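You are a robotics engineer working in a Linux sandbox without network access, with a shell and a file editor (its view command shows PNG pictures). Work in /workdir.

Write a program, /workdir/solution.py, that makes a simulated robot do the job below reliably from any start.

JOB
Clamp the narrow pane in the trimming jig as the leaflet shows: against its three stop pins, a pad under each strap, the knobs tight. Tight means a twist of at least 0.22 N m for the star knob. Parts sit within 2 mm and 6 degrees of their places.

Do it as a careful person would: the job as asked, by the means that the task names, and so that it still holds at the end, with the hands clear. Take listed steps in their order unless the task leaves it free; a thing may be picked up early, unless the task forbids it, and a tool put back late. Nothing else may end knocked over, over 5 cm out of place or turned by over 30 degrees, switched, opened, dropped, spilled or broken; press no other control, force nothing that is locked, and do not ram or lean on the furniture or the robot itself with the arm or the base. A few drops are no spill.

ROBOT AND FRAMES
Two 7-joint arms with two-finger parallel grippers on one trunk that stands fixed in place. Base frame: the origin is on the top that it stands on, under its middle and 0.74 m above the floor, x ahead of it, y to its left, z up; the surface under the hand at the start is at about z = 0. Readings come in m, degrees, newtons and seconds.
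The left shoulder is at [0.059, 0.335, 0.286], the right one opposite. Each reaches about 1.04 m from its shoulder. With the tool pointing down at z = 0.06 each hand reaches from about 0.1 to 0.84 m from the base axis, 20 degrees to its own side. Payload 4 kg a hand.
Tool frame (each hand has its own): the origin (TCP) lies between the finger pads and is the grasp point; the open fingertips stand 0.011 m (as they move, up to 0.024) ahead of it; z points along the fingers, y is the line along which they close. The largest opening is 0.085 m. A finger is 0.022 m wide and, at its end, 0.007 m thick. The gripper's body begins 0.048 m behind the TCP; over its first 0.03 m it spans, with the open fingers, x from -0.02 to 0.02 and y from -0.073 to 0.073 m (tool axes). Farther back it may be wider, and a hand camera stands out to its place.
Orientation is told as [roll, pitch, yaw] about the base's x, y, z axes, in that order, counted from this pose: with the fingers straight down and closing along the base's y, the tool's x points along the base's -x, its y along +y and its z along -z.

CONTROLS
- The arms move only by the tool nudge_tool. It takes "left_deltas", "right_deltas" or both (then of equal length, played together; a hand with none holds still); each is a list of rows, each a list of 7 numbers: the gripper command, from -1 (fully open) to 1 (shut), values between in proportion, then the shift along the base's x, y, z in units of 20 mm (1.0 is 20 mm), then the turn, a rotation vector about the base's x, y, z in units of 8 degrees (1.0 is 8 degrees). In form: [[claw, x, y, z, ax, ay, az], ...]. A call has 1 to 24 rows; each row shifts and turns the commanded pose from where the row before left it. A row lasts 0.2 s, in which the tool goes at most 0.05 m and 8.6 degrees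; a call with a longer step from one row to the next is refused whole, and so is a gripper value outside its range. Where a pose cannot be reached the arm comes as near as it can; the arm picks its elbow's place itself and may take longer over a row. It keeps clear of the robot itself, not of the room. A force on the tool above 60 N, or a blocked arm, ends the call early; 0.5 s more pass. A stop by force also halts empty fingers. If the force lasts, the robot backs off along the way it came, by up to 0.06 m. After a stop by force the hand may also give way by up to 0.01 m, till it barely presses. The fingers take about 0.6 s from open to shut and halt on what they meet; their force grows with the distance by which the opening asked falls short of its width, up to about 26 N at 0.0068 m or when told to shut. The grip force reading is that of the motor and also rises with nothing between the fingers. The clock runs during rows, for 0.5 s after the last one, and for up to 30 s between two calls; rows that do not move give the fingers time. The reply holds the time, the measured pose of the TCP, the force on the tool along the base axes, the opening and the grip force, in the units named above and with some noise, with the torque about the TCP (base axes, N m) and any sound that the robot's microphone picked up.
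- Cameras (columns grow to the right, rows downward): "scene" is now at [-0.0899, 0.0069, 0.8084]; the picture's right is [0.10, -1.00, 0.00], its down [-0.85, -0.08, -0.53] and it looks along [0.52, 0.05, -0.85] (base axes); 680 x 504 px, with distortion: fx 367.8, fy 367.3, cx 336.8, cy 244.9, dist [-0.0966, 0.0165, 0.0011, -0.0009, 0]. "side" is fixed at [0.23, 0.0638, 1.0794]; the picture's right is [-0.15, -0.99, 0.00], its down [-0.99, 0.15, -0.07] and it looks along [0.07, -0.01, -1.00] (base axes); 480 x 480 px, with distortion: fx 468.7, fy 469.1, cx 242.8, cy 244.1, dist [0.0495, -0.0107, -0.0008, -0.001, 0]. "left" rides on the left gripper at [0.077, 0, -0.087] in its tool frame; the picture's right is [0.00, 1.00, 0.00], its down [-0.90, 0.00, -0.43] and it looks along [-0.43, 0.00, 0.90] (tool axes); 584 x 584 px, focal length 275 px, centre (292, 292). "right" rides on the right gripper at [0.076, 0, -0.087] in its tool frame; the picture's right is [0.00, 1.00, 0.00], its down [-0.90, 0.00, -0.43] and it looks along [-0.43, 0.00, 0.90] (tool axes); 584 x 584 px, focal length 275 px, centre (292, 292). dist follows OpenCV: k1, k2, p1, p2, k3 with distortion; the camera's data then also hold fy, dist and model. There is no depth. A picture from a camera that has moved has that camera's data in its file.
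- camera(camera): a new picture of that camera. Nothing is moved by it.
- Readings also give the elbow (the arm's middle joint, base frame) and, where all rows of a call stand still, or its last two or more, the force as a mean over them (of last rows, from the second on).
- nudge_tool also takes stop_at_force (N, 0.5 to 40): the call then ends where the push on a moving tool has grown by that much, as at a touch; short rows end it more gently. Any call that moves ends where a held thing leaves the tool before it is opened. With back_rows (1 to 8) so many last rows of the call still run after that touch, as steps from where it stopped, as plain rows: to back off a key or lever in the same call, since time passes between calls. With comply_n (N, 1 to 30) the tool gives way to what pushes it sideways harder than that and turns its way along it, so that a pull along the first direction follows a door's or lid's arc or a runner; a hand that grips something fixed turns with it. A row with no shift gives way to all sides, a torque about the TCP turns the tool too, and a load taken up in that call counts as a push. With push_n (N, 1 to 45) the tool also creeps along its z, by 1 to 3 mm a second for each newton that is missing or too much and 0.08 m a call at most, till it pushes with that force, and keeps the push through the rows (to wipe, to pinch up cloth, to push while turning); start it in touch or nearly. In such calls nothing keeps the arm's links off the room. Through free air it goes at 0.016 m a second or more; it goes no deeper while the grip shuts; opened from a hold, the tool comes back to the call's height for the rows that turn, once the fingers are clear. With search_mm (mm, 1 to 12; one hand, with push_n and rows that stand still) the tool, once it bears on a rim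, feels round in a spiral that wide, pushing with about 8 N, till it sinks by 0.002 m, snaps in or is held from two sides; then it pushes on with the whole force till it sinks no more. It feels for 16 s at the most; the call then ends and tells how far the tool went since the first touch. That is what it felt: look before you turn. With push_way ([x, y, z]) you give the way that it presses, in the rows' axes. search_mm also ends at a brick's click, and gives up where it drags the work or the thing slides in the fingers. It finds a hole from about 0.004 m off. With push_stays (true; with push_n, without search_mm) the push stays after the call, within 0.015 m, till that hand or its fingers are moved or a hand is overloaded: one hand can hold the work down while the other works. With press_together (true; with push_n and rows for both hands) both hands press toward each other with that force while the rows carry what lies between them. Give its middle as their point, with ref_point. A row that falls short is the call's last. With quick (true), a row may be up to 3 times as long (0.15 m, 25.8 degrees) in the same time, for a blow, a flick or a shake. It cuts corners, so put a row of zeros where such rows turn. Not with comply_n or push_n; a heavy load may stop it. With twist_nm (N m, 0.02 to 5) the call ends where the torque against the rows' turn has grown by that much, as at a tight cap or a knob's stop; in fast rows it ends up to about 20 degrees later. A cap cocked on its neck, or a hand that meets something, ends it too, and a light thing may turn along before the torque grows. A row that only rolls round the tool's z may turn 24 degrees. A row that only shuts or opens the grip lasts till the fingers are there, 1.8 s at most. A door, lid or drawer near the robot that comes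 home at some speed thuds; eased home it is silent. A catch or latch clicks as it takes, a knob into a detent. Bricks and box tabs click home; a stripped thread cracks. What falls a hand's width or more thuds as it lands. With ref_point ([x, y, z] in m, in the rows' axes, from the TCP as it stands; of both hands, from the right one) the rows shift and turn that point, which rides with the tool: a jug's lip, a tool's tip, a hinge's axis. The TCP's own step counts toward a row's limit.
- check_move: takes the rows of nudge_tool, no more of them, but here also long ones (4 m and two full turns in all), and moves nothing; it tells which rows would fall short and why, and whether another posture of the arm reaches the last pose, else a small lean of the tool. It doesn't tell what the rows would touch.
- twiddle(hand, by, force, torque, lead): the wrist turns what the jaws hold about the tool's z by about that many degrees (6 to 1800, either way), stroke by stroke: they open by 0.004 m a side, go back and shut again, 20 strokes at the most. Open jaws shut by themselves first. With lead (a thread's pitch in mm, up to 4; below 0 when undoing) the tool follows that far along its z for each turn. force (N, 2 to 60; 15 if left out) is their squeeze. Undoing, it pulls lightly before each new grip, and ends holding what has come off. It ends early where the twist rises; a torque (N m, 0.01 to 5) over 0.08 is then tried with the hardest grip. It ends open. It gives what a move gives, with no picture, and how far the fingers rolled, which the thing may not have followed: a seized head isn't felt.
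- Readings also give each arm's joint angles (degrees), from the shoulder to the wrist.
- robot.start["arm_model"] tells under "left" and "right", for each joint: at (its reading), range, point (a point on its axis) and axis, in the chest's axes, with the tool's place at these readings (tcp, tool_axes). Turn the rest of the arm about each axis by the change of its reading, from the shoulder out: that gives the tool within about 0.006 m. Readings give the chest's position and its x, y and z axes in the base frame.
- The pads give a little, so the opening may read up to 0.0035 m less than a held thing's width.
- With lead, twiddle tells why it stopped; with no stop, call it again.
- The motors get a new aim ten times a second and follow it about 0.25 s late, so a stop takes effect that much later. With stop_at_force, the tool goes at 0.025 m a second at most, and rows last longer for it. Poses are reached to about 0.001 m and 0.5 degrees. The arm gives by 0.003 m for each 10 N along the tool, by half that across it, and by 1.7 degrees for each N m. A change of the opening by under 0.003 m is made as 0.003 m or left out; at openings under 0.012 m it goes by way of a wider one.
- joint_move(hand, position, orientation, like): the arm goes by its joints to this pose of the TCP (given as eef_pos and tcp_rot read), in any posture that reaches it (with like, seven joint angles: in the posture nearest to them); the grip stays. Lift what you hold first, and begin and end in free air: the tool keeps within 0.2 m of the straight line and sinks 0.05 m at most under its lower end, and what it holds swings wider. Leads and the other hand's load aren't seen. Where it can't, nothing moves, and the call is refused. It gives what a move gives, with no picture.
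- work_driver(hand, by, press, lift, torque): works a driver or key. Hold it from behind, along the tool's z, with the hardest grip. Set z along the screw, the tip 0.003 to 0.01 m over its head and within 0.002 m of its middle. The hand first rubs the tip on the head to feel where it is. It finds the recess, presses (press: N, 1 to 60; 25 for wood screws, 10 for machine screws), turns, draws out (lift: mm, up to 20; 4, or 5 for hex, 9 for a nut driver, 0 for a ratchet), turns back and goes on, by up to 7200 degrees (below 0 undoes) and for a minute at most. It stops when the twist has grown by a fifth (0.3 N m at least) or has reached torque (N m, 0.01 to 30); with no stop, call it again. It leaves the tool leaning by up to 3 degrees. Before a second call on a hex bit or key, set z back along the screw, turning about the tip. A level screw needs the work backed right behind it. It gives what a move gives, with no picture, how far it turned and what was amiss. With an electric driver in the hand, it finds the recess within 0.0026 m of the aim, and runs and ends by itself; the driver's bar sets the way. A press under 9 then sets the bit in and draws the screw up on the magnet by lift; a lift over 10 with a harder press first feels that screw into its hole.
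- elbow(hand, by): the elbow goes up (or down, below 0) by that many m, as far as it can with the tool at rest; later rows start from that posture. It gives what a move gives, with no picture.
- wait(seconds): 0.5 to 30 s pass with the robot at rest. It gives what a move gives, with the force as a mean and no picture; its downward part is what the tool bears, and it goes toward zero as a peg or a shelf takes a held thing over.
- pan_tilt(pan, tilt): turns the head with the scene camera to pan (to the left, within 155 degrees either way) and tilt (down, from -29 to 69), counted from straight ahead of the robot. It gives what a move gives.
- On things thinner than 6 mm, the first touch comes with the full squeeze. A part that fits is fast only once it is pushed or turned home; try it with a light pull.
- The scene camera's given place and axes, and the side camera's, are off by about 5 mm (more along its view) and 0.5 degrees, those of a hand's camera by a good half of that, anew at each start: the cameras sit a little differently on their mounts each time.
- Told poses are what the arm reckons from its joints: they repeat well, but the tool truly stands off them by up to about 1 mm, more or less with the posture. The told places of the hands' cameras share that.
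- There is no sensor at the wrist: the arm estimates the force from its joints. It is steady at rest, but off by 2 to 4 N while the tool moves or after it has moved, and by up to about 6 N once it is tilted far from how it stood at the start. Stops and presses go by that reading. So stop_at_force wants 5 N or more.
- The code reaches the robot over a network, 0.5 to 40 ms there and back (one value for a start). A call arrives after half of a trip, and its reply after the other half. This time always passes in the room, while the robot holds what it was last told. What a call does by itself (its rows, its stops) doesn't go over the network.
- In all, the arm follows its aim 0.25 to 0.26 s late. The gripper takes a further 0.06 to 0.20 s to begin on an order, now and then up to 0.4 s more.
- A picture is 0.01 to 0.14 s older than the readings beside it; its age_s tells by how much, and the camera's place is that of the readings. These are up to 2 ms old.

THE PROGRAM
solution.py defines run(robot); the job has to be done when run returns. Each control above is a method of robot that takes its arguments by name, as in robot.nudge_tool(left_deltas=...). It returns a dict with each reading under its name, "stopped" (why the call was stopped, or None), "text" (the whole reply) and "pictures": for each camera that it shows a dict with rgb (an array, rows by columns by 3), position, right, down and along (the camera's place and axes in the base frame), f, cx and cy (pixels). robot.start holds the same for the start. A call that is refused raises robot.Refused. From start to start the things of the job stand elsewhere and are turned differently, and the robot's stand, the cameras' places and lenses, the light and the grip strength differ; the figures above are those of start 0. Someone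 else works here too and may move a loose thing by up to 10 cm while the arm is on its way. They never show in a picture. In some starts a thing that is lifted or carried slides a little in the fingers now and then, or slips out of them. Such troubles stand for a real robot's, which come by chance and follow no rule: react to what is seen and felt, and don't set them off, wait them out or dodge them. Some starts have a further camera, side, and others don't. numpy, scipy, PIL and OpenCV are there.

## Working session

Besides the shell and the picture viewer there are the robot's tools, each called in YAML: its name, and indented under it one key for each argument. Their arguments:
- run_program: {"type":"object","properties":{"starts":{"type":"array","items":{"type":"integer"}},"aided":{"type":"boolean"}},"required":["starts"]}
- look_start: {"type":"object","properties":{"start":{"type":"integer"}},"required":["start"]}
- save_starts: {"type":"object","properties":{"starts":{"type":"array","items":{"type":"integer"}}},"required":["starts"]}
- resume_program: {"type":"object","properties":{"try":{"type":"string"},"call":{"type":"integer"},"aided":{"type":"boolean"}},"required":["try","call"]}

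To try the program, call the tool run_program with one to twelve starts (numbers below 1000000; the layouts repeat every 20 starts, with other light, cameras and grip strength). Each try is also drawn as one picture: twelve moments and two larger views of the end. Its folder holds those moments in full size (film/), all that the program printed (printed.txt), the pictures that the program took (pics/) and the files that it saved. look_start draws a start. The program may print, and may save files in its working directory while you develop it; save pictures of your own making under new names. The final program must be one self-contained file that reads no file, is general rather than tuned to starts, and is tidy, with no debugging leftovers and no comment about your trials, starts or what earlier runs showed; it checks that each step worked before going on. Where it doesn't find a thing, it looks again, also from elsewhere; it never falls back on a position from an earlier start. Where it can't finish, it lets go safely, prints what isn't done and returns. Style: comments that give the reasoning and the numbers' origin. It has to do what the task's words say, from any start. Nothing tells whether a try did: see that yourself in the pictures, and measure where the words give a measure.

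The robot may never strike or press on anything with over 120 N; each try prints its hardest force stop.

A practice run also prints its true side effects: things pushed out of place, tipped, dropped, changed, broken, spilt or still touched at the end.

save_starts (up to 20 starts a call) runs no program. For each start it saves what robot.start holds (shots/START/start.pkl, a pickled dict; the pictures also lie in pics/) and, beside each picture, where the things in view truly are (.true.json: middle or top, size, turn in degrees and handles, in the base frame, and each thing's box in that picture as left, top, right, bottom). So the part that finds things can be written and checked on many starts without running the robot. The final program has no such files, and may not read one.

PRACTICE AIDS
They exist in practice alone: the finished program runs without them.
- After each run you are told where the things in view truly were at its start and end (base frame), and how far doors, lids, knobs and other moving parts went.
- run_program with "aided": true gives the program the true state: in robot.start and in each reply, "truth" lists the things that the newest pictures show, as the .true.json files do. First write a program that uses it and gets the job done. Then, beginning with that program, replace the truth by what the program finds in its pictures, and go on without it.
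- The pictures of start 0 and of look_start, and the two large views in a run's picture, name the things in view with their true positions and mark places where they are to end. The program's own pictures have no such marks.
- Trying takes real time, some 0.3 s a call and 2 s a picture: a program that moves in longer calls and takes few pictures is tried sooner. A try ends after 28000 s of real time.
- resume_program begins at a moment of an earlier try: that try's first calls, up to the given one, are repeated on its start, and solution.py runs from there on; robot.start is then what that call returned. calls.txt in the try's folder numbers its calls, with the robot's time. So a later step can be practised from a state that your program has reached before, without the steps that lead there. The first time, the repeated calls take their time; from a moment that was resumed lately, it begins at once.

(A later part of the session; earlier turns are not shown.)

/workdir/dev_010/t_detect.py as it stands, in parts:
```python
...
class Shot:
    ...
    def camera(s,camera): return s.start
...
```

```bash
cd /workdir; cat dev/p4_arm.py dev/p5_hand.py; cat solution.py | head -80; ls runs | tail -20; cat runs/014_start27/exp.txt | head -120
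```

```text
# ----------------------------------------------------------------------------
# The arm's posture.  The robot finds the exact joint angles itself; this model
# (a ball shoulder, an elbow, a ball wrist) only chooses among postures and
# foresees the way between two of them.
# ----------------------------------------------------------------------------
LINK = 54.0  # the links' radius


def ball_angles(R, flipped):
    """The turns about z, y and z that make up rotations; there are two such sets."""
    angles = np.degrees(np.c_[np.arctan2(R[:, 1, 2], R[:, 0, 2]), np.arccos(np.clip(R[:, 2, 2], -1, 1)),
                              np.arctan2(R[:, 2, 1], -R[:, 2, 0])])
    return wrap(angles * (1, -1, 1) + (180, 0, 180)) if flipped else angles


class Arm:
    def __init__(self, model, chest):
        # With all joints at zero the arm stands straight up, its axes along z and y in turn.
        T, points, axes = np.eye(4), [], []
        for point, axis, angle in zip(1000 * np.array(model["point"]), np.array(model["axis"]), model["at"]):
            points.append(apply(T, point) + chest)
            axes.append(T[:3, :3] @ axis)
            T = T @ pose(point) @ pose(turn=-angle * unit(axis)) @ pose(-point)
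        tcp = apply(T, 1000 * np.array(model["tcp"])) + chest
        self.shoulder = (points[1] + points[5]) / 2 * (1, 1, 0) + points[1] * EZ
        self.upper, self.fore, self.hand = np.diff([points[1][2], points[3][2], points[5][2], tcp[2]])
        self.signs = np.sign([axis[1] + axis[2] for axis in axes])
        self.tool = (T[:3, :3] @ np.array(model["tool_axes"]).T).round()
        self.low, self.high = np.array(model["range"], float).T
        self.outward = np.sign(self.shoulder[1])
        self.column = rod(self.shoulder * (1, 1, 0), self.shoulder, LINK)

    def chain(self, joints):
        """Elbows, wrists and tool poses for rows of joint angles."""
        angles = np.atleast_2d(joints) * self.signs
        frames = list(itertools.accumulate((axis_turns(angles[:, k], "zy"[k % 2]) for k in range(7)), np.matmul))
        elbow = self.shoulder + self.upper * frames[2][:, :, 2]
        wrist = elbow + self.fore * frames[3][:, :, 2]
        tools = np.tile(np.eye(4), (len(angles), 1, 1))
        tools[:, :3, :3], tools[:, :3, 3] = frames[6] @ self.tool, wrist + self.hand * frames[6][:, :, 2]
        return elbow, wrist, tools

    def solve(self, T, swings, flipped=False):
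        """Joint angles for a tool pose, with the elbow swung outward from straight up by swings."""
        reach = T[:3, 3] - self.hand * T[:3, 2] - self.shoulder
        way, far = unit(reach), norm(reach)
        cos = np.clip((self.upper ** 2 + far ** 2 - self.fore ** 2) / (2 * self.upper * far), -1, 1)
        up = unit(EZ - way[2] * way)
        swings = np.radians(swings)[:, None]
        upper = cos * way + np.sqrt(1 - cos ** 2 + 1e-9) * (np.cos(swings) * up + np.sin(swings) * self.outward * np.cross(up, way))
        fore = unit(reach - self.upper * upper)
        hinge = unit(np.cross(upper, fore))
        R = np.stack([np.cross(hinge, upper), hinge, upper], -1)
        bend = np.degrees(np.arccos(np.clip((upper * fore).sum(1), -1, 1)))
        rest = (R @ axis_turns(bend, "y")).transpose(0, 2, 1) @ T[:3, :3] @ self.tool.T
        return np.c_[ball_angles(R, flipped), bend, ball_angles(rest, False)] * self.signs

    def strain(self, joints):
        """How awkward postures are: near a joint's end, stretched, twisted, or with two
        axes nearly in line, where a small move of the tool needs a large one of the joints."""
        joints = np.atleast_2d(joints)
        room = np.minimum(joints - self.low, self.high - joints)
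        room[:, 3] = np.minimum(self.high[3] - joints[:, 3] + 3, joints[:, 3] - 14)
        cost = (np.maximum(1 - room / 30, 0) ** 2 * 4).sum(1)
        cost += (np.maximum(1 - np.abs(joints[:, [1, 5]]) / 25, 0) ** 2 * (1.5, 3)).sum(1)
        cost += (np.maximum(np.abs(joints[:, [2, 4]]) - 75, 0) ** 2).sum(1) / 900
        return np.where(room.min(1) < 6, np.inf, cost)

    def links(self, joints):
        """Solids round the column under the shoulder, the upper arm and the forearm."""
        (elbow,), (wrist,), _ = self.chain(joints)
        return [self.column, rod(self.shoulder, elbow, LINK), rod(elbow, wrist, LINK)]



# ----------------------------------------------------------------------------
# One hand: moving it and gripping.
# ----------------------------------------------------------------------------
DOWN = pose(turn=(0, 180, 0))  # the tool at rest: fingers down, closing along the base's y
TOUCH = 6.0                    # N; the force reading is off by 2 to 4 N while the tool moves


class Trouble(Exception):
    """A step didn't work out; the job looks at how things stand and tries again."""


class Hand:
    def __init__(self, side, robot, readings):
        self.side, self.robot, self.readings = side, robot, readings
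        self.arm = Arm(robot.start["arm_model"][side], 1000 * np.array(readings["chest position"]))
        self.aim = self.tool           # rows count from the commanded pose, not the reached one
        self.asked = self.opening
        # Out to its own side, above everything on the bench and clear of the other arm's work.
        self.berth = self.arm.shoulder + (230, 330 * self.arm.outward, 50)
        self.parked = None             # the arm's solids when it is there
        self.mount = None              # its camera's pose in the tool's frame, once measured
        self.load = self.grasp = None  # the thing held, and its pose in the tool's frame
        self.width = 0.0               # the opening at which it was gripped

    def reading(self, name):
        return np.array(self.readings[f"{self.side}_{name}"], float)

    @property
    def tool(self):
        T = pose(1000 * self.reading("eef_pos"))
        T[:3, :3] = Rotation.from_euler("xyz", self.reading("tcp_rot"), degrees=True).as_matrix() @ DOWN[:3, :3]
        return T

    @property
    def joints(self):
        return self.reading("joint angles")

    @property
    def roll(self):
        """The last joint's angle, counted about the tool's z."""
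        return self.joints[6] * self.arm.signs[6]

    @property
    def opening(self):
        return 1000 * float(self.reading("opening"))

    @property
    def is_parked(self):
        return norm(self.tool[:3, 3] - self.berth) < 30

    def solids(self):
        tool = self.tool
        return [solid.moved(tool) for solid in hand_solids(self.opening)] + self.arm.links(self.joints)

    def load_solids(self):
        return self.load.kind.shape.placed(self.tool @ self.grasp) if self.load else []

    def call(self, control, **arguments):
        """Use a control, keep its readings, and notice at once if the load has gone."""
        reply = getattr(self.robot, control)(**arguments)
        self.readings.update(reply)
        if reply["stopped"]: print("      stopped:", reply["stopped"][:150])  # dev
        if self.load and self.opening < self.width - 5:
            self.aim, name, self.load = self.tool, self.load.kind.name, None
            raise Trouble(f"the {name} slipped out of the {self.side} hand")
        return reply

    def move(self, target, step=20.0, still=0, **options):
        """Go straight to a pose in rows of step mm, then rest for some rows.  Returns whether
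        a force stopped the move."""
        shift, turn = target[:3, 3] - self.aim[:3, 3], turn_of(target @ inv(self.aim))
        count = int(np.ceil(max(norm(shift) / step, norm(turn) / 8, 1)))
        claw = float(np.clip(1 - 2 * self.asked / OPEN, -1, 1))
        rows = [[claw, *map(float, shift / count / 20), *map(float, turn / count / 8)]] * count + [[claw] + [0.0] * 6] * still
        for first in range(0, len(rows), 24):
            stopped = self.call("nudge_tool", **{f"{self.side}_deltas": rows[first:first + 24]}, **options)["stopped"]
            if stopped:
                self.aim = self.tool
                return True
        self.aim = self.tool if "push_n" in options else target
        # The arm gives 0.3 mm a newton at most.  A push leaves its true aim a few mm deeper
        # than the tool; a larger miss means that it fell short.
        miss = norm((self.tool - self.aim)[:3, 3]) - 0.3 * norm(self.reading("wrist_force"))
        if miss > 3:
            self.aim = self.tool
        if miss > 9:
            raise Trouble(f"the {self.side} arm fell short of {target[:3, 3].round()}")
        return False

    def shift(self, by, **options):
        return self.move(pose(by) @ self.aim, **options)

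    def glide(self, target, step=12.0, **options):
        """A move that should meet nothing.  It ends at rest, so that a picture is sharp and in step."""
        if self.move(target, step, still=1, **options):
            raise Trouble(f"the {self.side} hand met something")

    def settle(self, target, point, within=0.35):
        """Bring a point (tool's frame) to where it would be at the target pose.  The joints
        move in steps of up to 1 mm, so the aim is corrected by part of what is still missing."""
        for attempt in range(5):
            miss, twist = apply(target, point) - apply(self.tool, point), turn_of(target @ inv(self.tool))
            if norm(miss[:2]) < within and abs(miss[2]) < 1 and norm(twist) < 0.6:
                return
            about = pose(apply(self.aim, point))
            correction = pose(miss * (0.6 if attempt else 1)) @ about @ pose(turn=twist * (norm(twist) > 0.4)) @ inv(about)
            self.glide(correction @ self.aim, stop_at_force=10)
        if norm(apply(target, point) - apply(self.tool, point)) > 3:
            raise Trouble(f"the {self.side} hand doesn't get to {target[:3, 3].round()}")

    def rise(self, height):
        """Straight up, till the fingers and their load are at least so high."""
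        tool = self.tool
        solids = [solid.moved(tool) for solid in hand_solids(self.opening)] + self.load_solids()
        self.glide(raised(self.aim, max(height - min(solid.low[2] for solid in solids), 0)))

    def grip(self, opening):
        self.asked = opening
        self.move(self.aim)

    def hop(self, target, joints):
        """Go by the joints to a pose, in the posture nearest to the given one."""
        angles = Rotation.from_matrix(target[:3, :3] @ DOWN[:3, :3].T).as_euler("xyz", degrees=True)
        stopped = self.call("joint_move", hand=self.side, position=[float(v) / 1000 for v in target[:3, 3]],
                            orientation=[float(v) for v in angles], like=[float(v) for v in joints])["stopped"]
        print("      hop", self.side, target[:3, 3].round(), round(lean_of(target)), joints.round(), "off", np.abs(self.joints - joints).max().round(), self.readings["t"])  # dev
        if stopped or norm((self.tool - target)[:3, 3]) > 6:
            self.aim = self.tool
            raise Trouble(f"the {self.side} arm was stopped on its way")
        self.aim = target
import numpy as np
def run(robot):
    out=[]
    def P(*a): out.append(' '.join(map(str,a)))
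    OPEN=1-2*51/85
    def rows(claw,deg,still=0,per=8,**kw):
        n=max(1,int(np.ceil(abs(deg)/per)))
        R=[[claw,0,0,0,0,0,deg/n/8]]*n+[[claw,0,0,0,0,0,0]]*still
        for i in range(0,len(R),24): r=robot.nudge_tool(right_deltas=R[i:i+24],**kw)
        return r
    def knob():
        r=robot.camera(camera='right')
        ks=[t for t in r['truth'] if t['name']=='star knob' and abs(t['centre'][1]-0.045)<0.01]
        return ks[0]['yaw'] if ks else None
    def show(tag,r,k=None):
        P(tag,'yaw',r['right_tcp_rot'][2],'j7',r['right_joint angles'][6],'tz',r['right_torque'][2],'F',r['right_wrist_force'],'open',r['right_opening'],'grip',r['right_grip_force'],'knob',k,r['stopped'])
    try:
        r=robot.twiddle(hand='right',by=395,lead=1.25,torque=0.4); show('twiddle',r,knob())
        for rep in range(3):
            r=rows(OPEN,60-r['right_joint angles'][6]+(0,20,40)[rep]); show('back',r,knob())
            for i in range(3): r=rows(OPEN,-3,2); show('free',r)
            r=rows(1,0); r=rows(1,0,2); show('shut',r,knob())
            for i in range((32,20,20)[rep]):
                r=rows(1,-3,2); show('turn',r,knob())
            r=robot.wait(seconds=3); show('wait',r)
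            r=rows(OPEN,0); r=rows(OPEN,0,2); show('opened',r,knob())
            for i in range(2): r=rows(OPEN,-3,2); show('free',r)
        # undo, to see the twist at which it gives
        for i in range(3): r=rows(OPEN,3,2); show('free+',r)
        r=rows(1,0); r=rows(1,0,2); show('shut',r,knob())
        for i in range(25):
            r=rows(1,2,2); show('undo',r,knob())
        r=rows(OPEN,0)
    finally:
        open('exp.txt','w').write('\n'.join(out)+'\n')
012_start1007
012_start1008
012_start1012
012_start1013
012_start1016
012_start1017
012_start1019
013_start20
013_start21
013_start22
013_start23
013_start24
013_start25
013_start26
013_start27
013_start28
013_start33
013_start36
013_start37
014_start27
twiddle yaw 99.7 j7 -107.6 tz -0.02 F [0.5, 0.3, 0.4] open 0.0511 grip 0.0 knob 98.0 None
back yaw -92.5 j7 27.1 tz -0.09 F [-0.3, 0.0, 0.7] open 0.0511 grip 0.0 knob 98.0 None
free yaw -95.8 j7 24.5 tz -0.08 F [1.2, 0.1, -0.1] open 0.0511 grip 0.1 knob None None
free yaw -98.7 j7 22.2 tz -0.16 F [1.3, -0.2, 0.6] open 0.0511 grip 0.1 knob None None
free yaw -101.5 j7 19.9 tz -0.14 F [0.8, 0.2, 0.6] open 0.0511 grip 0.1 knob None None
shut yaw -101.5 j7 19.9 tz -0.16 F [1.5, 0.4, 1.1] open 0.0344 grip 19.9 knob 97.0 None
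turn yaw -104.8 j7 17.3 tz -0.19 F [0.5, -0.3, 1.0] open 0.0344 grip 19.9 knob 94.0 None
turn yaw -107.5 j7 15.1 tz -0.09 F [-0.3, -0.5, 1.4] open 0.0344 grip 20.0 knob 92.0 None
turn yaw -110.6 j7 12.6 tz -0.07 F [-0.6, -0.2, 2.2] open 0.0344 grip 19.4 knob 89.0 None
turn yaw -113.8 j7 10.0 tz 0.01 F [0.1, 0.2, 2.2] open 0.0344 grip 19.8 knob 85.0 None
turn yaw -116.7 j7 7.7 tz -0.09 F [0.4, -0.3, 1.8] open 0.0344 grip 20.1 knob 82.0 None
turn yaw -119.4 j7 5.5 tz 0.06 F [1.3, -0.3, 1.5] open 0.0344 grip 20.3 knob 80.0 None
turn yaw -122.6 j7 2.9 tz 0.06 F [0.3, 0.3, 1.3] open 0.0344 grip 19.9 knob 77.0 None
turn yaw -125.7 j7 0.5 tz 0.06 F [0.8, 0.7, 1.5] open 0.0344 grip 19.9 knob 74.0 None
turn yaw -128.8 j7 -2.1 tz 0.0 F [0.5, 0.5, 0.8] open 0.0344 grip 20.0 knob 70.0 None
turn yaw -131.6 j7 -4.3 tz -0.07 F [0.7, -0.1, 0.9] open 0.0344 grip 19.9 knob 68.0 None
turn yaw -134.5 j7 -6.7 tz 0.11 F [0.9, -0.1, 0.5] open 0.0344 grip 19.6 knob 65.0 None
turn yaw -137.7 j7 -9.2 tz 0.09 F [0.3, -0.9, 1.5] open 0.0344 grip 20.2 knob 62.0 None
turn yaw -140.4 j7 -11.4 tz 0.03 F [0.7, -1.0, 1.1] open 0.0344 grip 19.6 knob 59.0 None
turn yaw -143.6 j7 -14.0 tz 0.11 F [-0.8, 0.3, 1.6] open 0.0344 grip 20.3 knob 56.0 None
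turn yaw -146.6 j7 -16.4 tz 0.0 F [-0.1, -0.2, 2.0] open 0.0344 grip 20.5 knob 53.0 None
turn yaw -149.5 j7 -18.7 tz 0.1 F [-0.7, -0.3, 1.9] open 0.0344 grip 19.9 knob 50.0 None
turn yaw -152.3 j7 -21.0 tz 0.14 F [-0.4, -0.8, 2.4] open 0.0344 grip 19.8 knob 47.0 None
turn yaw -155.6 j7 -23.6 tz -0.01 F [0.0, -0.8, 1.3] open 0.034 grip 20.4 knob 44.0 None
turn yaw -158.5 j7 -25.9 tz 0.03 F [0.0, -1.5, 2.0] open 0.034 grip 19.7 knob 43.0 None
turn yaw -161.5 j7 -28.3 tz 0.13 F [1.0, 0.0, 1.0] open 0.034 grip 19.7 knob 42.0 None
turn yaw -164.4 j7 -30.5 tz 0.16 F [0.7, -1.8, 2.1] open 0.034 grip 20.3 knob 40.0 None
turn yaw -167.1 j7 -32.7 tz 0.14 F [0.5, -1.0, 0.6] open 0.0344 grip 20.6 knob 39.0 None
turn yaw -170.4 j7 -35.4 tz 0.2 F [1.5, -0.3, 1.6] open 0.0344 grip 19.7 knob 37.0 None
turn yaw -173.4 j7 -37.8 tz 0.24 F [0.7, -1.3, 1.0] open 0.0344 grip 19.3 knob 36.0 None
turn yaw -176.1 j7 -40.0 tz 0.13 F [1.7, -1.1, 0.9] open 0.0344 grip 20.1 knob 36.0 None
turn yaw -179.1 j7 -42.4 tz 0.14 F [0.4, -1.4, 2.8] open 0.034 grip 19.7 knob 36.0 None
turn yaw 177.9 j7 -44.8 tz 0.14 F [1.5, -0.3, 2.2] open 0.034 grip 20.0 knob 36.0 None
turn yaw 174.8 j7 -47.3 tz 0.19 F [0.3, -0.4, 2.2] open 0.0344 grip 19.3 knob 35.0 None
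turn yaw 171.8 j7 -49.8 tz 0.16 F [0.5, -0.7, 3.0] open 0.0344 grip 20.2 knob 35.0 None
turn yaw 168.7 j7 -52.2 tz 0.03 F [0.9, -0.8, 2.6] open 0.0344 grip 19.8 knob 35.0 None
turn yaw 165.6 j7 -54.8 tz 0.09 F [0.4, -0.3, 2.1] open 0.0344 grip 19.1 knob 34.0 None
turn yaw 162.9 j7 -56.8 tz 0.13 F [0.3, -0.5, 2.5] open 0.034 grip 19.7 knob 34.0 None
wait yaw 162.6 j7 -56.9 tz -0.03 F [-0.4, -0.7, 3.4] open 0.034 grip 20.2 knob None None
opened yaw 162.6 j7 -57.3 tz 0.01 F [0.0, -0.5, 1.6] open 0.0511 grip 0.1 knob 34.0 None
free yaw 159.3 j7 -59.9 tz -0.06 F [-0.1, -0.5, 0.9] open 0.0511 grip 0.2 knob None None
free yaw 156.3 j7 -62.4 tz -0.03 F [0.1, -0.4, 1.2] open 0.0511 grip 0.0 knob None None
back yaw -61.1 j7 52.6 tz -0.02 F [0.9, -0.8, 0.4] open 0.0511 grip 0.0 knob 34.0 None
free yaw -64.1 j7 50.1 tz -0.05 F [0.7, -1.5, 0.3] open 0.0511 grip 0.0 knob None None
free yaw -67.2 j7 47.7 tz 0.06 F [-0.3, -0.9, 0.9] open 0.0511 grip 0.0 knob None None
free yaw -70.2 j7 45.3 tz -0.1 F [0.2, -0.6, 0.2] open 0.0511 grip 0.0 knob None None
shut yaw -70.2 j7 45.3 tz -0.03 F [-0.5, -0.8, 0.6] open 0.0344 grip 19.8 knob 34.0 None
turn yaw -73.0 j7 43.0 tz 0.09 F [-0.2, -2.3, 1.2] open 0.0344 grip 19.2 knob 34.0 None
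turn yaw -76.0 j7 40.5 tz 0.05 F [0.7, -1.0, 0.8] open 0.034 grip 19.8 knob 34.0 None
turn yaw -79.1 j7 38.0 tz 0.24 F [0.5, -0.5, -0.1] open 0.034 grip 19.8 knob 34.0 None
turn yaw -81.8 j7 35.8 tz 0.25 F [-0.3, -0.6, 0.1] open 0.0344 grip 18.9 knob 33.0 None
turn yaw -85.0 j7 33.3 tz 0.24 F [-0.1, -0.2, 0.4] open 0.0344 grip 19.0 knob 33.0 None
turn yaw -88.0 j7 30.9 tz -0.02 F [0.6, 0.5, 0.5] open 0.0344 grip 19.4 knob 33.0 None
turn yaw -90.8 j7 28.6 tz -0.02 F [1.6, 1.0, 0.4] open 0.0344 grip 18.8 knob 33.0 None
turn yaw -93.7 j7 26.3 tz 0.19 F [-0.2, 0.7, 0.3] open 0.034 grip 19.3 knob 32.0 None
turn yaw -96.7 j7 23.9 tz 0.21 F [0.7, 1.1, 1.0] open 0.034 grip 19.7 knob 32.0 None
turn yaw -99.9 j7 21.2 tz 0.28 F [0.9, 0.2, 0.5] open 0.0344 grip 19.5 knob 32.0 None
turn yaw -103.0 j7 18.8 tz 0.11 F [0.0, -0.8, 0.6] open 0.0344 grip 19.9 knob 32.0 None
turn yaw -105.9 j7 16.5 tz 0.12 F [0.4, -0.9, 0.8] open 0.0344 grip 19.7 knob 32.0 None
turn yaw -109.0 j7 13.9 tz 0.17 F [0.9, -0.7, 0.6] open 0.034 grip 19.4 knob 31.0 None
turn yaw -111.7 j7 11.8 tz 0.33 F [-0.1, 0.0, 0.2] open 0.034 grip 19.3 knob 31.0 None
turn yaw -114.7 j7 9.2 tz 0.15 F [-0.7, -1.2, 0.8] open 0.0344 grip 19.2 knob 31.0 None
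turn yaw -118.1 j7 6.5 tz 0.28 F [0.7, 0.6, 0.9] open 0.0344 grip 18.7 knob 31.0 None
turn yaw -120.9 j7 4.3 tz 0.11 F [0.7, -0.8, 1.6] open 0.0344 grip 18.9 knob 31.0 None
turn yaw -123.8 j7 1.9 tz 0.27 F [0.8, -0.8, 0.3] open 0.0344 grip 19.4 knob 30.0 None
turn yaw -126.8 j7 -0.5 tz 0.11 F [0.5, -0.6, 1.2] open 0.034 grip 19.5 knob 30.0 None
turn yaw -129.8 j7 -2.9 tz 0.01 F [1.3, -0.5, 1.3] open 0.034 grip 20.1 knob 30.0 None
wait yaw -130.0 j7 -3.1 tz -0.03 F [0.5, -0.6, 1.6] open 0.034 grip 19.9 knob None None
opened yaw -130.5 j7 -3.5 tz -0.14 F [0.6, -1.0, 1.1] open 0.0511 grip 0.1 knob 30.0 None
free yaw -133.4 j7 -5.8 tz -0.2 F [0.0, -0.9, 1.3] open 0.0511 grip 0.0 knob None None
free yaw -136.2 j7 -8.1 tz -0.16 F [-0.4, -0.8, 1.6] open 0.0517 grip 0.1 knob None None
back yaw -28.2 j7 79.3 tz -0.07 F [-0.3, -0.9, 1.4] open 0.0517 grip 0.0 knob 30.0 None
free yaw -31.3 j7 76.7 tz -0.08 F [0.0, -1.0, 1.6] open 0.0517 grip 0.2 knob None None
free yaw -34.0 j7 74.5 tz -0.02 F [0.1, -0.3, 1.5] open 0.0517 grip 0.0 knob None None
free yaw -37.2 j7 71.9 tz -0.01 F [0.5, 0.3, 1.0] open 0.0517 grip 0.1 knob None None
shut yaw -37.2 j7 71.9 tz -0.05 F [0.4, 0.3, 1.3] open 0.034 grip 19.8 knob 30.0 None
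turn yaw -40.0 j7 69.6 tz 0.17 F [-0.5, -0.6, 2.4] open 0.034 grip 20.7 knob 30.0 None
turn yaw -42.8 j7 67.3 tz 0.09 F [0.5, 0.3, 0.8] open 0.0344 grip 19.7 knob 29.0 None
turn yaw -45.9 j7 64.8 tz 0.14 F [1.0, -0.2, 0.8] open 0.0344 grip 19.7 knob 29.0 None
turn yaw -48.9 j7 62.2 tz -0.07 F [2.8, 0.8, 1.3] open 0.0344 grip 20.3 knob 29.0 None
turn yaw -51.9 j7 59.6 tz 0.14 F [2.2, 2.2, 0.3] open 0.034 grip 20.0 knob 29.0 None
turn yaw -54.9 j7 57.4 tz 0.14 F [1.4, 2.2, 0.6] open 0.034 grip 19.9 knob 29.0 None
turn yaw -57.7 j7 55.0 tz 0.07 F [1.4, -0.5, 1.0] open 0.0344 grip 20.1 knob 29.0 None
turn yaw -60.6 j7 52.7 tz 0.15 F [0.6, -0.7, 1.7] open 0.0344 grip 19.8 knob 29.0 None
turn yaw -63.6 j7 50.2 tz 0.12 F [0.0, -0.3, 1.5] open 0.0344 grip 19.4 knob 28.0 None
turn yaw -66.9 j7 47.6 tz 0.27 F [-0.6, -1.2, 1.2] open 0.034 grip 19.4 knob 28.0 None
turn yaw -69.9 j7 45.2 tz 0.16 F [-0.6, -1.8, 1.5] open 0.034 grip 19.5 knob 28.0 None
turn yaw -72.5 j7 43.0 tz 0.27 F [-0.9, 0.0, 2.6] open 0.0344 grip 20.3 knob 28.0 None
turn yaw -75.8 j7 40.2 tz 0.16 F [-0.9, -1.1, 1.6] open 0.0344 grip 19.6 knob 28.0 None
turn yaw -78.9 j7 37.7 tz 0.18 F [-0.2, -3.6, 2.5] open 0.0344 grip 19.7 knob 27.0 None
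turn yaw -81.8 j7 35.4 tz 0.0 F [0.6, -0.5, 0.8] open 0.0344 grip 19.6 knob 27.0 None
turn yaw -84.7 j7 33.1 tz 0.21 F [0.0, -0.7, 0.9] open 0.034 grip 20.2 knob 27.0 None
turn yaw -88.0 j7 30.4 tz 0.14 F [-0.6, -0.1, 0.9] open 0.0344 grip 20.0 knob 27.0 None
turn yaw -91.1 j7 27.9 tz 0.15 F [-0.3, -1.0, 1.5] open 0.0344 grip 20.0 knob 27.0 None
turn yaw -93.8 j7 25.6 tz 0.19 F [0.2, -0.5, 0.6] open 0.0344 grip 20.2 knob 27.0 None
turn yaw -97.2 j7 22.9 tz -0.17 F [0.7, -0.4, 0.9] open 0.0344 grip 19.8 knob 26.0 None
wait yaw -97.3 j7 22.8 tz -0.03 F [0.7, -1.3, 0.9] open 0.0344 grip 20.3 knob None None
opened yaw -97.3 j7 23.0 tz -0.14 F [0.9, -0.4, 0.6] open 0.0511 grip 0.1 knob 27.0 None
free yaw -100.2 j7 20.8 tz -0.07 F [0.4, -1.2, 0.7] open 0.0511 grip 0.0 knob None None
free yaw -103.0 j7 18.5 tz -0.08 F [0.2, -0.4, 1.3] open 0.0511 grip 0.2 knob None None
free+ yaw -100.2 j7 20.7 tz -0.05 F [0.0, -0.5, 1.3] open 0.0511 grip 0.1 knob None None
free+ yaw -97.1 j7 23.1 tz 0.1 F [0.0, -0.3, 1.9] open 0.0511 grip 0.1 knob None None
free+ yaw -94.4 j7 25.3 tz 0.11 F [0.5, -0.6, 1.4] open 0.0511 grip 0.0 knob None None
shut yaw -94.4 j7 25.2 tz 0.01 F [0.0, -0.3, 1.1] open 0.0344 grip 19.6 knob 27.0 None
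undo yaw -92.6 j7 26.6 tz -0.15 F [0.7, 0.1, 1.2] open 0.0344 grip 20.0 knob 27.0 None
undo yaw -90.7 j7 28.1 tz -0.15 F [0.7, 0.1, 1.2] open 0.0344 grip 19.3 knob 28.0 None
undo yaw -88.6 j7 29.7 tz -0.19 F [-0.1, -1.3, 2.4] open 0.0344 grip 20.1 knob 28.0 None
undo yaw -86.4 j7 31.6 tz -0.16 F [-0.5, 0.2, 1.5] open 0.0344 grip 19.8 knob 28.0 None
undo yaw -84.7 j7 33.0 tz -0.13 F [-1.0, -0.3, 2.6] open 0.034 grip 19.8 knob 28.0 None
undo yaw -82.5 j7 34.7 tz -0.22 F [-0.7, 0.7, 0.9] open 0.034 grip 20.2 knob 29.0 None
undo yaw -80.4 j7 36.6 tz -0.24 F [-0.4, 0.0, 1.0] open 0.0344 grip 19.4 knob 29.0 None
undo yaw -78.6 j7 38.0 tz -0.17 F [-0.2, -0.3, 1.2] open 0.0344 grip 20.5 knob 30.0 None
undo yaw -76.9 j7 39.3 tz -0.24 F [-0.3, 0.4, 1.0] open 0.0344 grip 19.6 knob 30.0 None
undo yaw -74.6 j7 41.1 tz -0.1 F [-0.4, -0.8, 2.1] open 0.0344 grip 19.4 knob 30.0 None
undo yaw -72.4 j7 43.0 tz -0.05 F [-0.2, 1.3, 0.2] open 0.0344 grip 20.1 knob 30.0 None
undo yaw -70.4 j7 44.6 tz -0.11 F [0.0, 2.4, 0.3] open 0.0344 grip 20.2 knob 31.0 None
undo yaw -68.7 j7 46.0 tz -0.01 F [-0.4, -1.1, 0.8] open 0.034 grip 19.1 knob 31.0 None
undo yaw -66.5 j7 47.7 tz -0.04 F [-0.7, 0.5, 0.3] open 0.034 grip 19.7 knob 31.0 None
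undo yaw -64.7 j7 49.1 tz -0.14 F [-0.5, -0.2, -0.1] open 0.034 grip 19.2 knob 31.0 None
undo yaw -62.6 j7 51.0 tz -0.22 F [0.3, 0.4, 0.3] open 0.0344 grip 19.7 knob 31.0 None
```

```bash
cd /workdir; for s in 27 33 20 24 36 21 22; do echo "== $s"; grep -E "twiddle|gauge|Trouble" runs/013_start$s/dev.txt | head -40 | cut -c1-260; done
```

```text
== 27
Trouble: the stop pin isn't where it seemed to be.
      gauge [-0.01  0.  ] 39.57 0.88
      twiddle {'stopped': None, 't': 608.6, 'fingers rolled': 864.0, 'strokes': 6} [ 51.9  40.4   7.4  91.4  -7.   49.  -50.9] [ 0.2  0.1 -3.8]
      gauge [-0.02 -0.01] 36.46 0.87
      twiddle {'stopped': None, 't': 682.4, 'fingers rolled': 864.0, 'strokes': 6} [ 52.1  40.8   7.6  91.4  -7.1  48.8 -51.6] [ 0.2 -0.1 -4. ]
      gauge [-0.02 -0.01] 33.55 0.88
      twiddle {'stopped': 'it turns too hard, or the strokes slip, at about 0.35 N m', 't': 726.7, 'fingers rolled': 430.0, 'strokes': 4} [  72.3   45.4   41.3   93.3  -35.3   54.7 -144.3] [-0.5  0.1 -0.6]
      gauge [-0.02 -0.01] 32.01 0.9
      twiddle {'stopped': None, 't': 756.5, 'fingers rolled': 288.0, 'strokes': 2} [  74.3   47.1   45.    92.8  -38.3   56.4 -169.6] [ 0.4  1.2 -1. ]
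      gauge [-0.02 -0.01] 31.93 0.88
      twiddle {'stopped': None, 't': 789.2, 'fingers rolled': 288.0, 'strokes': 2} [  73.7   46.9   43.8   92.5  -37.2   56.1 -171. ] [ 1.1  1.8 -0.8]
      gauge [-0.02 -0.  ] 31.84 0.87
      twiddle {'stopped': None, 't': 820.2, 'fingers rolled': 288.0, 'strokes': 2} [  73.9   46.7   44.3   93.1  -37.7   56.  -170. ] [-0.1  0.4 -0.8]
      gauge [-0.02 -0.01] 31.8 0.88
      twiddle {'stopped': None, 't': 854.3, 'fingers rolled': 288.0, 'strokes': 2} [  73.4   46.2   43.2   93.4  -36.8   55.5 -170.5] [-1.1 -1.  -0.2]
      gauge [-0.02 -0.01] 32.08 0.89
      twiddle {'stopped': None, 't': 884.8, 'fingers rolled': 288.0, 'strokes': 2} [  74.3   46.8   45.    93.4  -38.5   56.2 -169.3] [-1.  -0.5 -1.1]
      gauge [-0.03 -0.01] 31.81 0.87
      twiddle {'stopped': None, 't': 918.8, 'fingers rolled': 288.0, 'strokes': 2} [  73.1   46.8   43.4   92.4  -37.1   56.2 -170.6] [ 1.9  1.9 -0.6]
      gauge [-0.02 -0.01] 31.83 0.87
      twiddle {'stopped': None, 't': 949.1, 'fingers rolled': 288.0, 'strokes': 2} [  74.5   46.9   45.3   93.7  -38.7   56.3 -169.2] [-2.3 -1.9 -0.8]
      gauge [-0.03 -0.01] 31.98 0.87
      twiddle {'stopped': None, 't': 980.9, 'fingers rolled': 288.0, 'strokes': 2} [  74.2   47.    44.8   92.8  -37.9   56.5 -170.3] [-0.3  0.3 -1. ]
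      gauge [-0.02 -0.01] 31.86 0.87
      twiddle {'stopped': None, 't': 1021.7, 'fingers rolled': 288.0, 'strokes': 3} [  71.2   45.2   39.    93.   -33.3   54.  -148.5] [-0.7 -0.4 -1.1]
Trouble: the left star knob doesn't come tight.
      gauge [-0.02 -0.01] 31.91 0.88
      twiddle {'stopped': None, 't': 1056.2, 'fingers rolled': 288.0, 'strokes': 2} [  74.3   46.8   44.8   93.4  -38.3   56.1 -169.8] [-1.3 -0.5 -0.9]
      gauge [-0.03 -0.01] 31.88 0.87
      twiddle {'stopped': None, 't': 1087.1, 'fingers rolled': 288.0, 'strokes': 2} [  74.3   46.6   44.9   93.8  -38.4   56.  -169.3] [-2.1 -1.6 -0.3]
      gauge [-0.02 -0.01] 31.84 0.88
      twiddle {'stopped': None, 't': 1119.0, 'fingers rolled': 288.0, 'strokes': 2} [  74.3   46.9   44.9   93.4  -38.4   56.1 -169.5] [-1.1 -0.8 -1.2]
      gauge [-0.02 -0.01] 31.96 0.87
      twiddle {'stopped': None, 't': 1157.6, 'fingers rolled': 288.0, 'strokes': 3} [  73.9   46.9   44.4   93.1  -38.    56.  -169.3] [-0.1  0.4 -1.6]
      gauge [-0.03 -0.01] 31.75 0.87
      twiddle {'stopped': None, 't': 1189.7, 'fingers rolled': 288.0, 'strokes': 2} [  74.4   46.6   44.9   93.9  -38.2   55.7 -169.5] [-2.1 -1.6 -0.6]
      gauge [-0.02 -0.01] 31.92 0.86
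      twiddle {'stopped': None, 't': 1222.5, 'fingers rolled': 288.0, 'strokes': 2} [  73.8   46.5   44.    92.8  -37.3   56.2 -170.3] [-0.2  1.3  1.6]
      gauge [-0.02 -0.01] 31.84 0.88
      twiddle {'stopped': None, 't': 1261.4, 'fingers rolled': 288.0, 'strokes': 3} [  74.    47.1   44.8   92.9  -38.2   56.6 -169.2] [-0.4 -0.1 -1.3]
== 33
      gauge [0.02 0.03] 39.81 0.87
      twiddle {'stopped': None, 't': 571.6, 'fingers rolled': 864.0, 'strokes': 6} [ 38.5  24.6   9.  124.9  -6.1  30.8 -43.7] [ 0.5  0.5 -2.8]
      gauge [0.03 0.03] 36.84 0.9
      twiddle {'stopped': None, 't': 648.1, 'fingers rolled': 864.0, 'strokes': 6} [ 38.8  24.7   9.4 125.2  -6.6  30.2 -42.8] [-0.7  0.8 -1.3]
      gauge [0.02 0.02] 33.68 0.9
      twiddle {'stopped': 'it turns too hard, or the strokes slip, at about 0.37 N m', 't': 696.7, 'fingers rolled': 449.0, 'strokes': 4} [  65.9   31.6   48.2  125.9  -39.    38.7 -144.7] [ 0.6  1.1 -1.7]
      gauge [0.01 0.02] 32.16 0.91
      twiddle {'stopped': None, 't': 727.6, 'fingers rolled': 288.0, 'strokes': 2} [  66.3   31.4   48.3  126.   -38.8   38.5 -152.4] [-0.4  0.6  0.5]
      gauge [0.02 0.02] 32.25 0.89
      twiddle {'stopped': None, 't': 758.8, 'fingers rolled': 288.0, 'strokes': 2} [  66.5   31.6   48.6  126.1  -39.1   38.6 -152.1] [-0.6  0.9 -0.2]
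      gauge [0.02 0.02] 32.21 0.88
      twiddle {'stopped': None, 't': 789.4, 'fingers rolled': 288.0, 'strokes': 2} [  66.3   31.7   48.2  125.9  -38.9   38.4 -152.5] [ 0.6  1.4 -0.7]
      gauge [0.01 0.02] 32.06 0.89
      twiddle {'stopped': None, 't': 829.3, 'fingers rolled': 288.0, 'strokes': 3} [  58.4   28.4   36.8  125.8  -29.8   34.8 -122.1] [-0.6 -1.4  0.1]
      gauge [0.01 0.02] 32.18 0.89
      twiddle {'stopped': None, 't': 857.9, 'fingers rolled': 288.0, 'strokes': 2} [  66.2   31.6   48.4  125.7  -38.8   38.9 -152.3] [0.4 1.1 0.4]
      gauge [0.01 0.02] 32.23 0.9
      twiddle {'stopped': None, 't': 888.0, 'fingers rolled': 288.0, 'strokes': 2} [  66.2   31.9   48.7  125.4  -39.2   39.1 -151.8] [2.6 1.8 0.6]
      gauge [0.   0.01] 32.11 0.92
      twiddle {'stopped': None, 't': 930.5, 'fingers rolled': 288.0, 'strokes': 3} [  60.7   29.3   40.4  125.8  -33.    35.8 -131.9] [-0.6 -0.7 -0.5]
      gauge [0.02 0.02] 32.17 0.91
      twiddle {'stopped': None, 't': 959.8, 'fingers rolled': 288.0, 'strokes': 2} [  66.4   31.7   48.8  125.8  -39.    38.9 -152.2] [0.7 0.8 0.3]
      gauge [0.01 0.02] 32.12 0.9
      twiddle {'stopped': None, 't': 989.8, 'fingers rolled': 288.0, 'strokes': 2} [  66.3   31.6   48.2  125.8  -38.7   38.5 -152.4] [0.5 1.6 0.3]
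Trouble: the left star knob doesn't come tight.
      gauge [0.02 0.02] 32.12 0.89
      twiddle {'stopped': None, 't': 1027.5, 'fingers rolled': 288.0, 'strokes': 2} [  65.9   31.8   48.2  125.7  -38.9   38.8 -152. ] [ 1.1  0.9 -0.3]
      gauge [0.01 0.02] 32.01 0.9
      twiddle {'stopped': None, 't': 1057.3, 'fingers rolled': 288.0, 'strokes': 2} [  66.3   31.7   48.6  126.2  -39.3   38.5 -151.4] [-0.7  0.2 -0.5]
      gauge [0.01 0.02] 32.05 0.91
      twiddle {'stopped': None, 't': 1087.3, 'fingers rolled': 288.0, 'strokes': 2} [  66.2   31.8   48.1  125.3  -38.4   39.  -152.8] [1.4 2.5 0.4]
      gauge [0.01 0.02] 32.11 0.9
      twiddle {'stopped': None, 't': 1117.8, 'fingers rolled': 288.0, 'strokes': 2} [  66.5   31.5   48.4  126.1  -38.9   38.3 -152.4] [ 0.2  1.1 -0. ]
      gauge [0.01 0.02] 32.1 0.9
      twiddle {'stopped': None, 't': 1152.1, 'fingers rolled': 288.0, 'strokes': 2} [  66.3   31.2   48.4  126.5  -39.1   38.2 -151.7] [-2.3  0.2  0.5]
      gauge [0.01 0.02] 31.96 0.88
      twiddle {'stopped': None, 't': 1183.6, 'fingers rolled': 288.0, 'strokes': 2} [  66.5   31.6   48.5  126.   -38.9   38.5 -152.2] [-0.7  0.8  0.2]
      gauge [0.01 0.02] 32.12 0.89
      twiddle {'stopped': None, 't': 1215.2, 'fingers rolled': 288.0, 'strokes': 2} [  66.3   31.6   48.7  126.1  -39.3   38.8 -151.7] [-0.8  0.4  0.2]
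      gauge [0.01 0.02] 31.98 0.88
== 20
Trouble: the strap slipped out of the left hand.
      gauge [-0.01  0.04] 39.79 0.82
      twiddle {'stopped': None, 't': 607.6, 'fingers rolled': 864.0, 'strokes': 6} [  0.8  35.8 -40.8 114.2  35.4  43.   58.3] [-0.  -0.1 -1.6]
      gauge [-0.01  0.04] 36.66 0.82
      twiddle {'stopped': None, 't': 685.8, 'fingers rolled': 864.0, 'strokes': 6} [  0.8  36.3 -40.4 114.2  35.3  42.7  58.4] [ 0.2  1.1 -1.1]
      gauge [-0.01  0.03] 33.63 0.81
      twiddle {'stopped': 'it turns too hard, or the strokes slip, at about 0.38 N m', 't': 742.3, 'fingers rolled': 456.0, 'strokes': 5} [  2.2  35.6 -37.7 114.7  33.3  40.8  24.5] [ 0.1  0.3 -0.8]
      gauge [-0.    0.03] 32.19 0.83
      twiddle {'stopped': None, 't': 774.8, 'fingers rolled': 288.0, 'strokes': 3} [ -0.7  37.3 -42.5 114.1  36.8  43.3  20.6] [-0.2  0.7  2. ]
      gauge [-0.01  0.03] 32.05 0.82
      twiddle {'stopped': 'the twist at the wrist rose to the torque asked for', 't': 799.8, 'fingers rolled': 48.0, 'strokes': 2} [ 13.9  31.4 -20.5 115.1  18.4  36.4 -75.5] [0.2 0.6 0.5]
      gauge [-0.01  0.03] 32.19 0.8
      gauge [-0.    0.03] 40.12 0.86
      twiddle {'stopped': None, 't': 915.4, 'fingers rolled': 864.0, 'strokes': 6} [ 13.3  40.1 -39.9 104.8  34.9  47.8  58.5] [ 0.1  0.4 -0.5]
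      gauge [-0.    0.03] 36.91 0.82
      twiddle {'stopped': None, 't': 990.0, 'fingers rolled': 864.0, 'strokes': 6} [ 13.6  40.8 -39.6 104.6  35.2  47.9  58.6] [ 0.2  0.3 -1.3]
      gauge [0.   0.02] 34.34 0.89
      twiddle {'stopped': 'it turns too hard, or the strokes slip, at about 0.39 N m', 't': 1046.7, 'fingers rolled': 457.0, 'strokes': 5} [ 15.2  39.7 -36.4 105.   32.4  46.2  25.2] [ 0.1  1.  -0.2]
      gauge [-0.    0.03] 32.48 0.86
      twiddle {'stopped': 'the twist at the wrist rose to the torque asked for', 't': 1091.7, 'fingers rolled': 302.0, 'strokes': 4} [  9.3  43.9 -47.3 104.7  41.9  50.6  42.1] [-0.4 -0.4  1.2]
      gauge [-0.    0.03] 32.6 0.87
== 24
Trouble: the stop pin slipped out of the left hand.
      gauge [0.01 0.  ] 39.97 0.9
      twiddle {'stopped': None, 't': 622.3, 'fingers rolled': 864.0, 'strokes': 6} [ 14.5  41.1 -39.4 102.9  33.6  49.   60.1] [ 0.3 -0.3 -2. ]
      gauge [0.01 0.01] 36.94 0.91
      twiddle {'stopped': None, 't': 699.4, 'fingers rolled': 864.0, 'strokes': 6} [ 15.3  41.3 -38.6 103.2  34.   48.4  59. ] [ 0.3 -0.2 -2.9]
      gauge [0.   0.02] 33.74 0.94
      twiddle {'stopped': 'the twist at the wrist rose to the torque asked for', 't': 755.9, 'fingers rolled': 457.0, 'strokes': 5} [ 17.3  39.9 -34.7 103.9  30.8  46.   26.1] [ 0.4  0.2 -1. ]
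      gauge [0.01 0.01] 32.36 0.9
      twiddle {'stopped': 'it turns too hard, or the strokes slip, at about 0.35 N m', 't': 801.5, 'fingers rolled': 277.0, 'strokes': 4} [ 14.4  41.2 -39.5 104.1  35.1  47.4  22.2] [-0.1  0.3  1.6]
      gauge [ 0.01 -0.  ] 32.4 0.9
      gauge [ 0.01 -0.02] 39.97 0.91
      twiddle {'stopped': None, 't': 919.0, 'fingers rolled': 864.0, 'strokes': 6} [ 26.9  46.3 -36.   89.7  31.4  55.2  61.6] [ 0.4  0.2 -2.4]
      gauge [ 0.01 -0.01] 37.02 0.89
      twiddle {'stopped': None, 't': 996.1, 'fingers rolled': 864.0, 'strokes': 6} [ 26.9  45.9 -35.7  91.2  32.   53.2  60.4] [-0.7  0.7 -2.2]
      gauge [ 0.01 -0.01] 33.97 0.89
      twiddle {'stopped': 'it turns too hard, or the strokes slip, at about 0.33 N m', 't': 1052.3, 'fingers rolled': 447.0, 'strokes': 5} [ 30.1  44.6 -29.7  90.9  26.6  51.8  20.2] [ 0.   0.2 -0.3]
      gauge [ 0.01 -0.01] 32.61 0.92
      twiddle {'stopped': 'it turns too hard, or the strokes slip, at about 0.29 N m', 't': 1097.7, 'fingers rolled': 292.0, 'strokes': 4} [ 23.4  48.  -41.9  91.2  37.2  55.   43.8] [-0.  -0.1  1.4]
      gauge [ 0.01 -0.01] 32.46 0.91
      twiddle {'stopped': 'it turns too hard, or the strokes slip, at about 0.36 N m', 't': 1144.7, 'fingers rolled': 267.0, 'strokes': 4} [ 27.8  45.8 -34.2  90.9  30.9  53.2  15.8] [0.1 0.2 1.2]
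      gauge [ 0.01 -0.02] 32.46 0.9
== 36
      gauge [-0.    0.01] 40.37 0.89
      twiddle {'stopped': None, 't': 648.5, 'fingers rolled': 864.0, 'strokes': 6} [ 52.6  40.6   7.6  90.7  -6.   50.  -52. ] [ 0.   0.4 -3.1]
      gauge [0.   0.02] 37.24 0.88
      twiddle {'stopped': None, 't': 721.8, 'fingers rolled': 864.0, 'strokes': 6} [ 53.2  40.6   8.   91.5  -6.   48.8 -52.9] [-0.3  0.3 -3.3]
      gauge [-0.    0.01] 34.3 0.91
      twiddle {'stopped': 'it turns too hard, or the strokes slip, at about 0.36 N m', 't': 766.2, 'fingers rolled': 429.0, 'strokes': 4} [  72.3   45.7   41.3   92.7  -35.1   55.3 -144.9] [ 0.6  0.8 -1.3]
      gauge [0.   0.02] 32.41 0.86
      twiddle {'stopped': 'it turns too hard, or the strokes slip, at about 0.37 N m', 't': 848.9, 'fingers rolled': 699.0, 'strokes': 6} [ 58.   40.7  17.   92.6 -15.6  48.8 -77.5] [ 0.  -0.   2.3]
      gauge [-0.01  0.01] 32.7 0.87
      gauge [ 0.01 -0.05] 39.9 0.85
      twiddle {'stopped': None, 't': 989.4, 'fingers rolled': 864.0, 'strokes': 6} [ 26.6  46.4 -36.3  89.8  31.1  55.2  61.7] [ 0.3 -0.9 -2.6]
      gauge [ 0.01 -0.04] 36.88 0.86
      twiddle {'stopped': None, 't': 1064.1, 'fingers rolled': 864.0, 'strokes': 6} [ 26.4  46.  -36.1  91.5  32.2  52.9  60.9] [ 0.5  0.5 -3.2]
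      gauge [ 0.01 -0.03] 33.88 0.87
      twiddle {'stopped': 'it turns too hard, or the strokes slip, at about 0.37 N m', 't': 1125.0, 'fingers rolled': 447.0, 'strokes': 5} [ 30.2  44.7 -29.6  91.   26.4  51.5  19.7] [ 0.6  0.1 -2.1]
      gauge [ 0.01 -0.04] 32.48 0.87
      twiddle {'stopped': 'it turns too hard, or the strokes slip, at about 0.32 N m', 't': 1173.2, 'fingers rolled': 267.0, 'strokes': 4} [ 26.4  46.2 -36.3  91.2  32.3  53.3  24.7] [0.  0.  1.1]
      gauge [ 0.01 -0.04] 32.36 0.84
== 21
Trouble: the strap slipped out of the left hand.
Trouble: the star knob slipped out of the left hand.
      gauge [0.   0.02] 39.83 0.89
      twiddle {'stopped': None, 't': 771.4, 'fingers rolled': 864.0, 'strokes': 6} [  7.7  36.3 -44.8 116.3  37.5  43.2  56.4] [ 0.1 -0.4 -1.7]
      gauge [-0.    0.03] 36.76 0.88
      twiddle {'stopped': None, 't': 848.7, 'fingers rolled': 864.0, 'strokes': 6} [  8.1  36.1 -44.2 117.3  38.7  41.7  55.1] [ 0.   0.2 -2.2]
      gauge [0.   0.03] 33.57 0.87
      twiddle {'stopped': 'the twist at the wrist rose to the torque asked for', 't': 907.1, 'fingers rolled': 460.0, 'strokes': 5} [  9.2  35.9 -42.3 117.1  37.1  41.1  25.9] [-0.1  0.1 -0.9]
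      gauge [0.   0.02] 32.32 0.91
      twiddle {'stopped': 'the twist at the wrist rose to the torque asked for', 't': 929.0, 'fingers rolled': 1.0, 'strokes': 2} [ 17.3  32.1 -29.6 117.5  25.7  36.8 -72.1] [0.1 0.  0.3]
      gauge [0.   0.03] 32.19 0.9
      gauge [0.01 0.01] 39.86 0.87
      twiddle {'stopped': None, 't': 1046.0, 'fingers rolled': 864.0, 'strokes': 6} [ 22.   40.8 -40.6 104.4  34.7  48.7  58.2] [ 0.1 -0.6 -1.9]
      gauge [0.01 0.01] 36.89 0.91
      twiddle {'stopped': None, 't': 1122.2, 'fingers rolled': 864.0, 'strokes': 6} [ 20.9  40.6 -40.9 106.2  35.6  45.8  58.3] [ 0.   0.1 -2.7]
      gauge [0.01 0.01] 33.86 0.89
      twiddle {'stopped': 'the twist at the wrist rose to the torque asked for', 't': 1178.7, 'fingers rolled': 462.0, 'strokes': 5} [ 24.5  39.6 -35.9 105.7  32.   45.1  22.6] [ 0.1 -0.3 -1.7]
      gauge [0.01 0.  ] 32.43 0.9
      twiddle {'stopped': 'the twist at the wrist rose to the torque asked for', 't': 1200.2, 'fingers rolled': 1.0, 'strokes': 2} [ 32.7  36.3 -22.9 105.9  20.2  41.9 -68.5] [-0.1 -0.1  0.2]
      gauge [ 0.01 -0.  ] 32.47 0.91
== 22
      gauge [0.   0.02] 39.94 0.85
      twiddle {'stopped': None, 't': 574.1, 'fingers rolled': 864.0, 'strokes': 6} [ 52.1  40.2   7.2  91.4  -6.4  49.1 -51.6] [-0.1  0.1 -2.3]
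      gauge [-0.01  0.01] 37.07 0.86
      twiddle {'stopped': None, 't': 648.0, 'fingers rolled': 864.0, 'strokes': 6} [ 52.8  40.6   7.7  91.6  -6.1  48.6 -52.2] [-0.2  0.1 -3.1]
      gauge [0.   0.02] 34.04 0.88
      twiddle {'stopped': 'the twist at the wrist rose to the torque asked for', 't': 692.2, 'fingers rolled': 432.0, 'strokes': 4} [  68.2   43.7   33.4   92.7  -28.3   52.4 -119.3] [ 0.1  0.6 -1.5]
      gauge [-0.01  0.01] 32.34 0.87
      twiddle {'stopped': 'the twist at the wrist rose to the torque asked for', 't': 720.5, 'fingers rolled': 2.0, 'strokes': 2} [ 35.1  42.7 -20.6  91.3  18.2  49.3  62.7] [-0.1  0.1 -0.2]
      gauge [-0.01  0.  ] 32.58 0.87
Trouble: the star knob slipped out of the right hand.
      gauge [0.01 0.02] 39.96 0.86
      twiddle {'stopped': None, 't': 850.4, 'fingers rolled': 864.0, 'strokes': 6} [ 46.1  34.2   8.8 104.4  -6.9  42.3 -47.9] [ 0.1  0.2 -2.6]
      gauge [0.   0.02] 37.0 0.87
      twiddle {'stopped': None, 't': 924.0, 'fingers rolled': 864.0, 'strokes': 6} [ 45.7  34.3   8.6 105.   -7.4  41.2 -46.7] [ 0.5 -0.1 -2.6]
      gauge [0.   0.02] 34.05 0.88
      twiddle {'stopped': 'the twist at the wrist rose to the torque asked for', 't': 970.6, 'fingers rolled': 442.0, 'strokes': 4} [  63.    37.8   34.5  105.7  -28.9   45.7 -112.7] [ 0.1  0.2 -1. ]
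      gauge [-0.01  0.01] 32.31 0.85
      twiddle {'stopped': 'the twist at the wrist rose to the torque asked for', 't': 998.6, 'fingers rolled': 17.0, 'strokes': 2} [ 27.9  36.  -17.5 104.7  15.4  41.4  54. ] [ 0.2 -0.6 -0.2]
      gauge [-0.01  0.  ] 32.26 0.83
```

```bash
cd /workdir; cat > solution.py <<'EOF'
import numpy as np
def run(robot):
    out=[]
    def P(*a): out.append(' '.join(map(str,a)))
    OPEN=1-2*51/85
    def rows(claw,deg,still=0,per=8,**kw):
        n=max(1,int(np.ceil(abs(deg)/per)))
        R=[[claw,0,0,0,0,0,deg/n/8]]*n+[[claw,0,0,0,0,0,0]]*still
        for i in range(0,len(R),24): r=robot.nudge_tool(right_deltas=R[i:i+24],**kw)
        return r
    def knob():
        r=robot.camera(camera='right')
        ks=[t for t in r['truth'] if t['name']=='star knob' and abs(t['centre'][1]-0.045)<0.01]
        ps=[t['centre'] for t in r['truth'] if 'pad' in t['name']]
        return (ks[0]['yaw'] if ks else None), ps
    def show(tag,r,k=None):
        P(tag,'pos',r['right_eef_pos'],'yaw',r['right_tcp_rot'][2],'j7',r['right_joint angles'][6],'tz',r['right_torque'][2],'F',r['right_wrist_force'],'knob',k,r['stopped'],r.get('fingers rolled'),r.get('strokes'))
    try:
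        r=robot.twiddle(hand='right',by=864,lead=1.25,torque=0.4); show('twiddle',r,knob())
        z=r['right_eef_pos'][2]
        for i in range(7):
            r=rows(OPEN,55-r['right_joint angles'][6],1)
            r=robot.twiddle(hand='right',by=144,torque=0.4,force=60); show('twiddle144',r,knob())
        for i in range(2):
            r=robot.twiddle(hand='right',by=864,torque=0.4,force=60); show('twiddle864',r,knob())
    finally:
        open('exp.txt','w').write('\n'.join(out)+'\n')
EOF
tail -5 runs/013_start27/printed.txt; ls runs/013_start27; sed -n 325,335p runs/013_start27/calls.txt | cut -c1-200
```

```text
Trouble: the left star knob doesn't come tight.
Trouble: the left star knob doesn't come tight.
Trouble: the left star knob doesn't come tight.
Not done: pane, right pad.
real 6707 cpu 195
calls.txt
dev.txt
film
film.png
log.pkl
pics
printed.txt
solution.py
trail.txt
325 682.4 s twiddle
326 683.3 s nudge_tool
327 690.2 s joint_move
328 690.9 s nudge_tool
329 690.9 s camera
330 693.4 s nudge_tool
331 726.7 s twiddle
332 727.6 s nudge_tool
333 733.9 s joint_move
334 740.0 s joint_move
335 740.7 s nudge_tool
```

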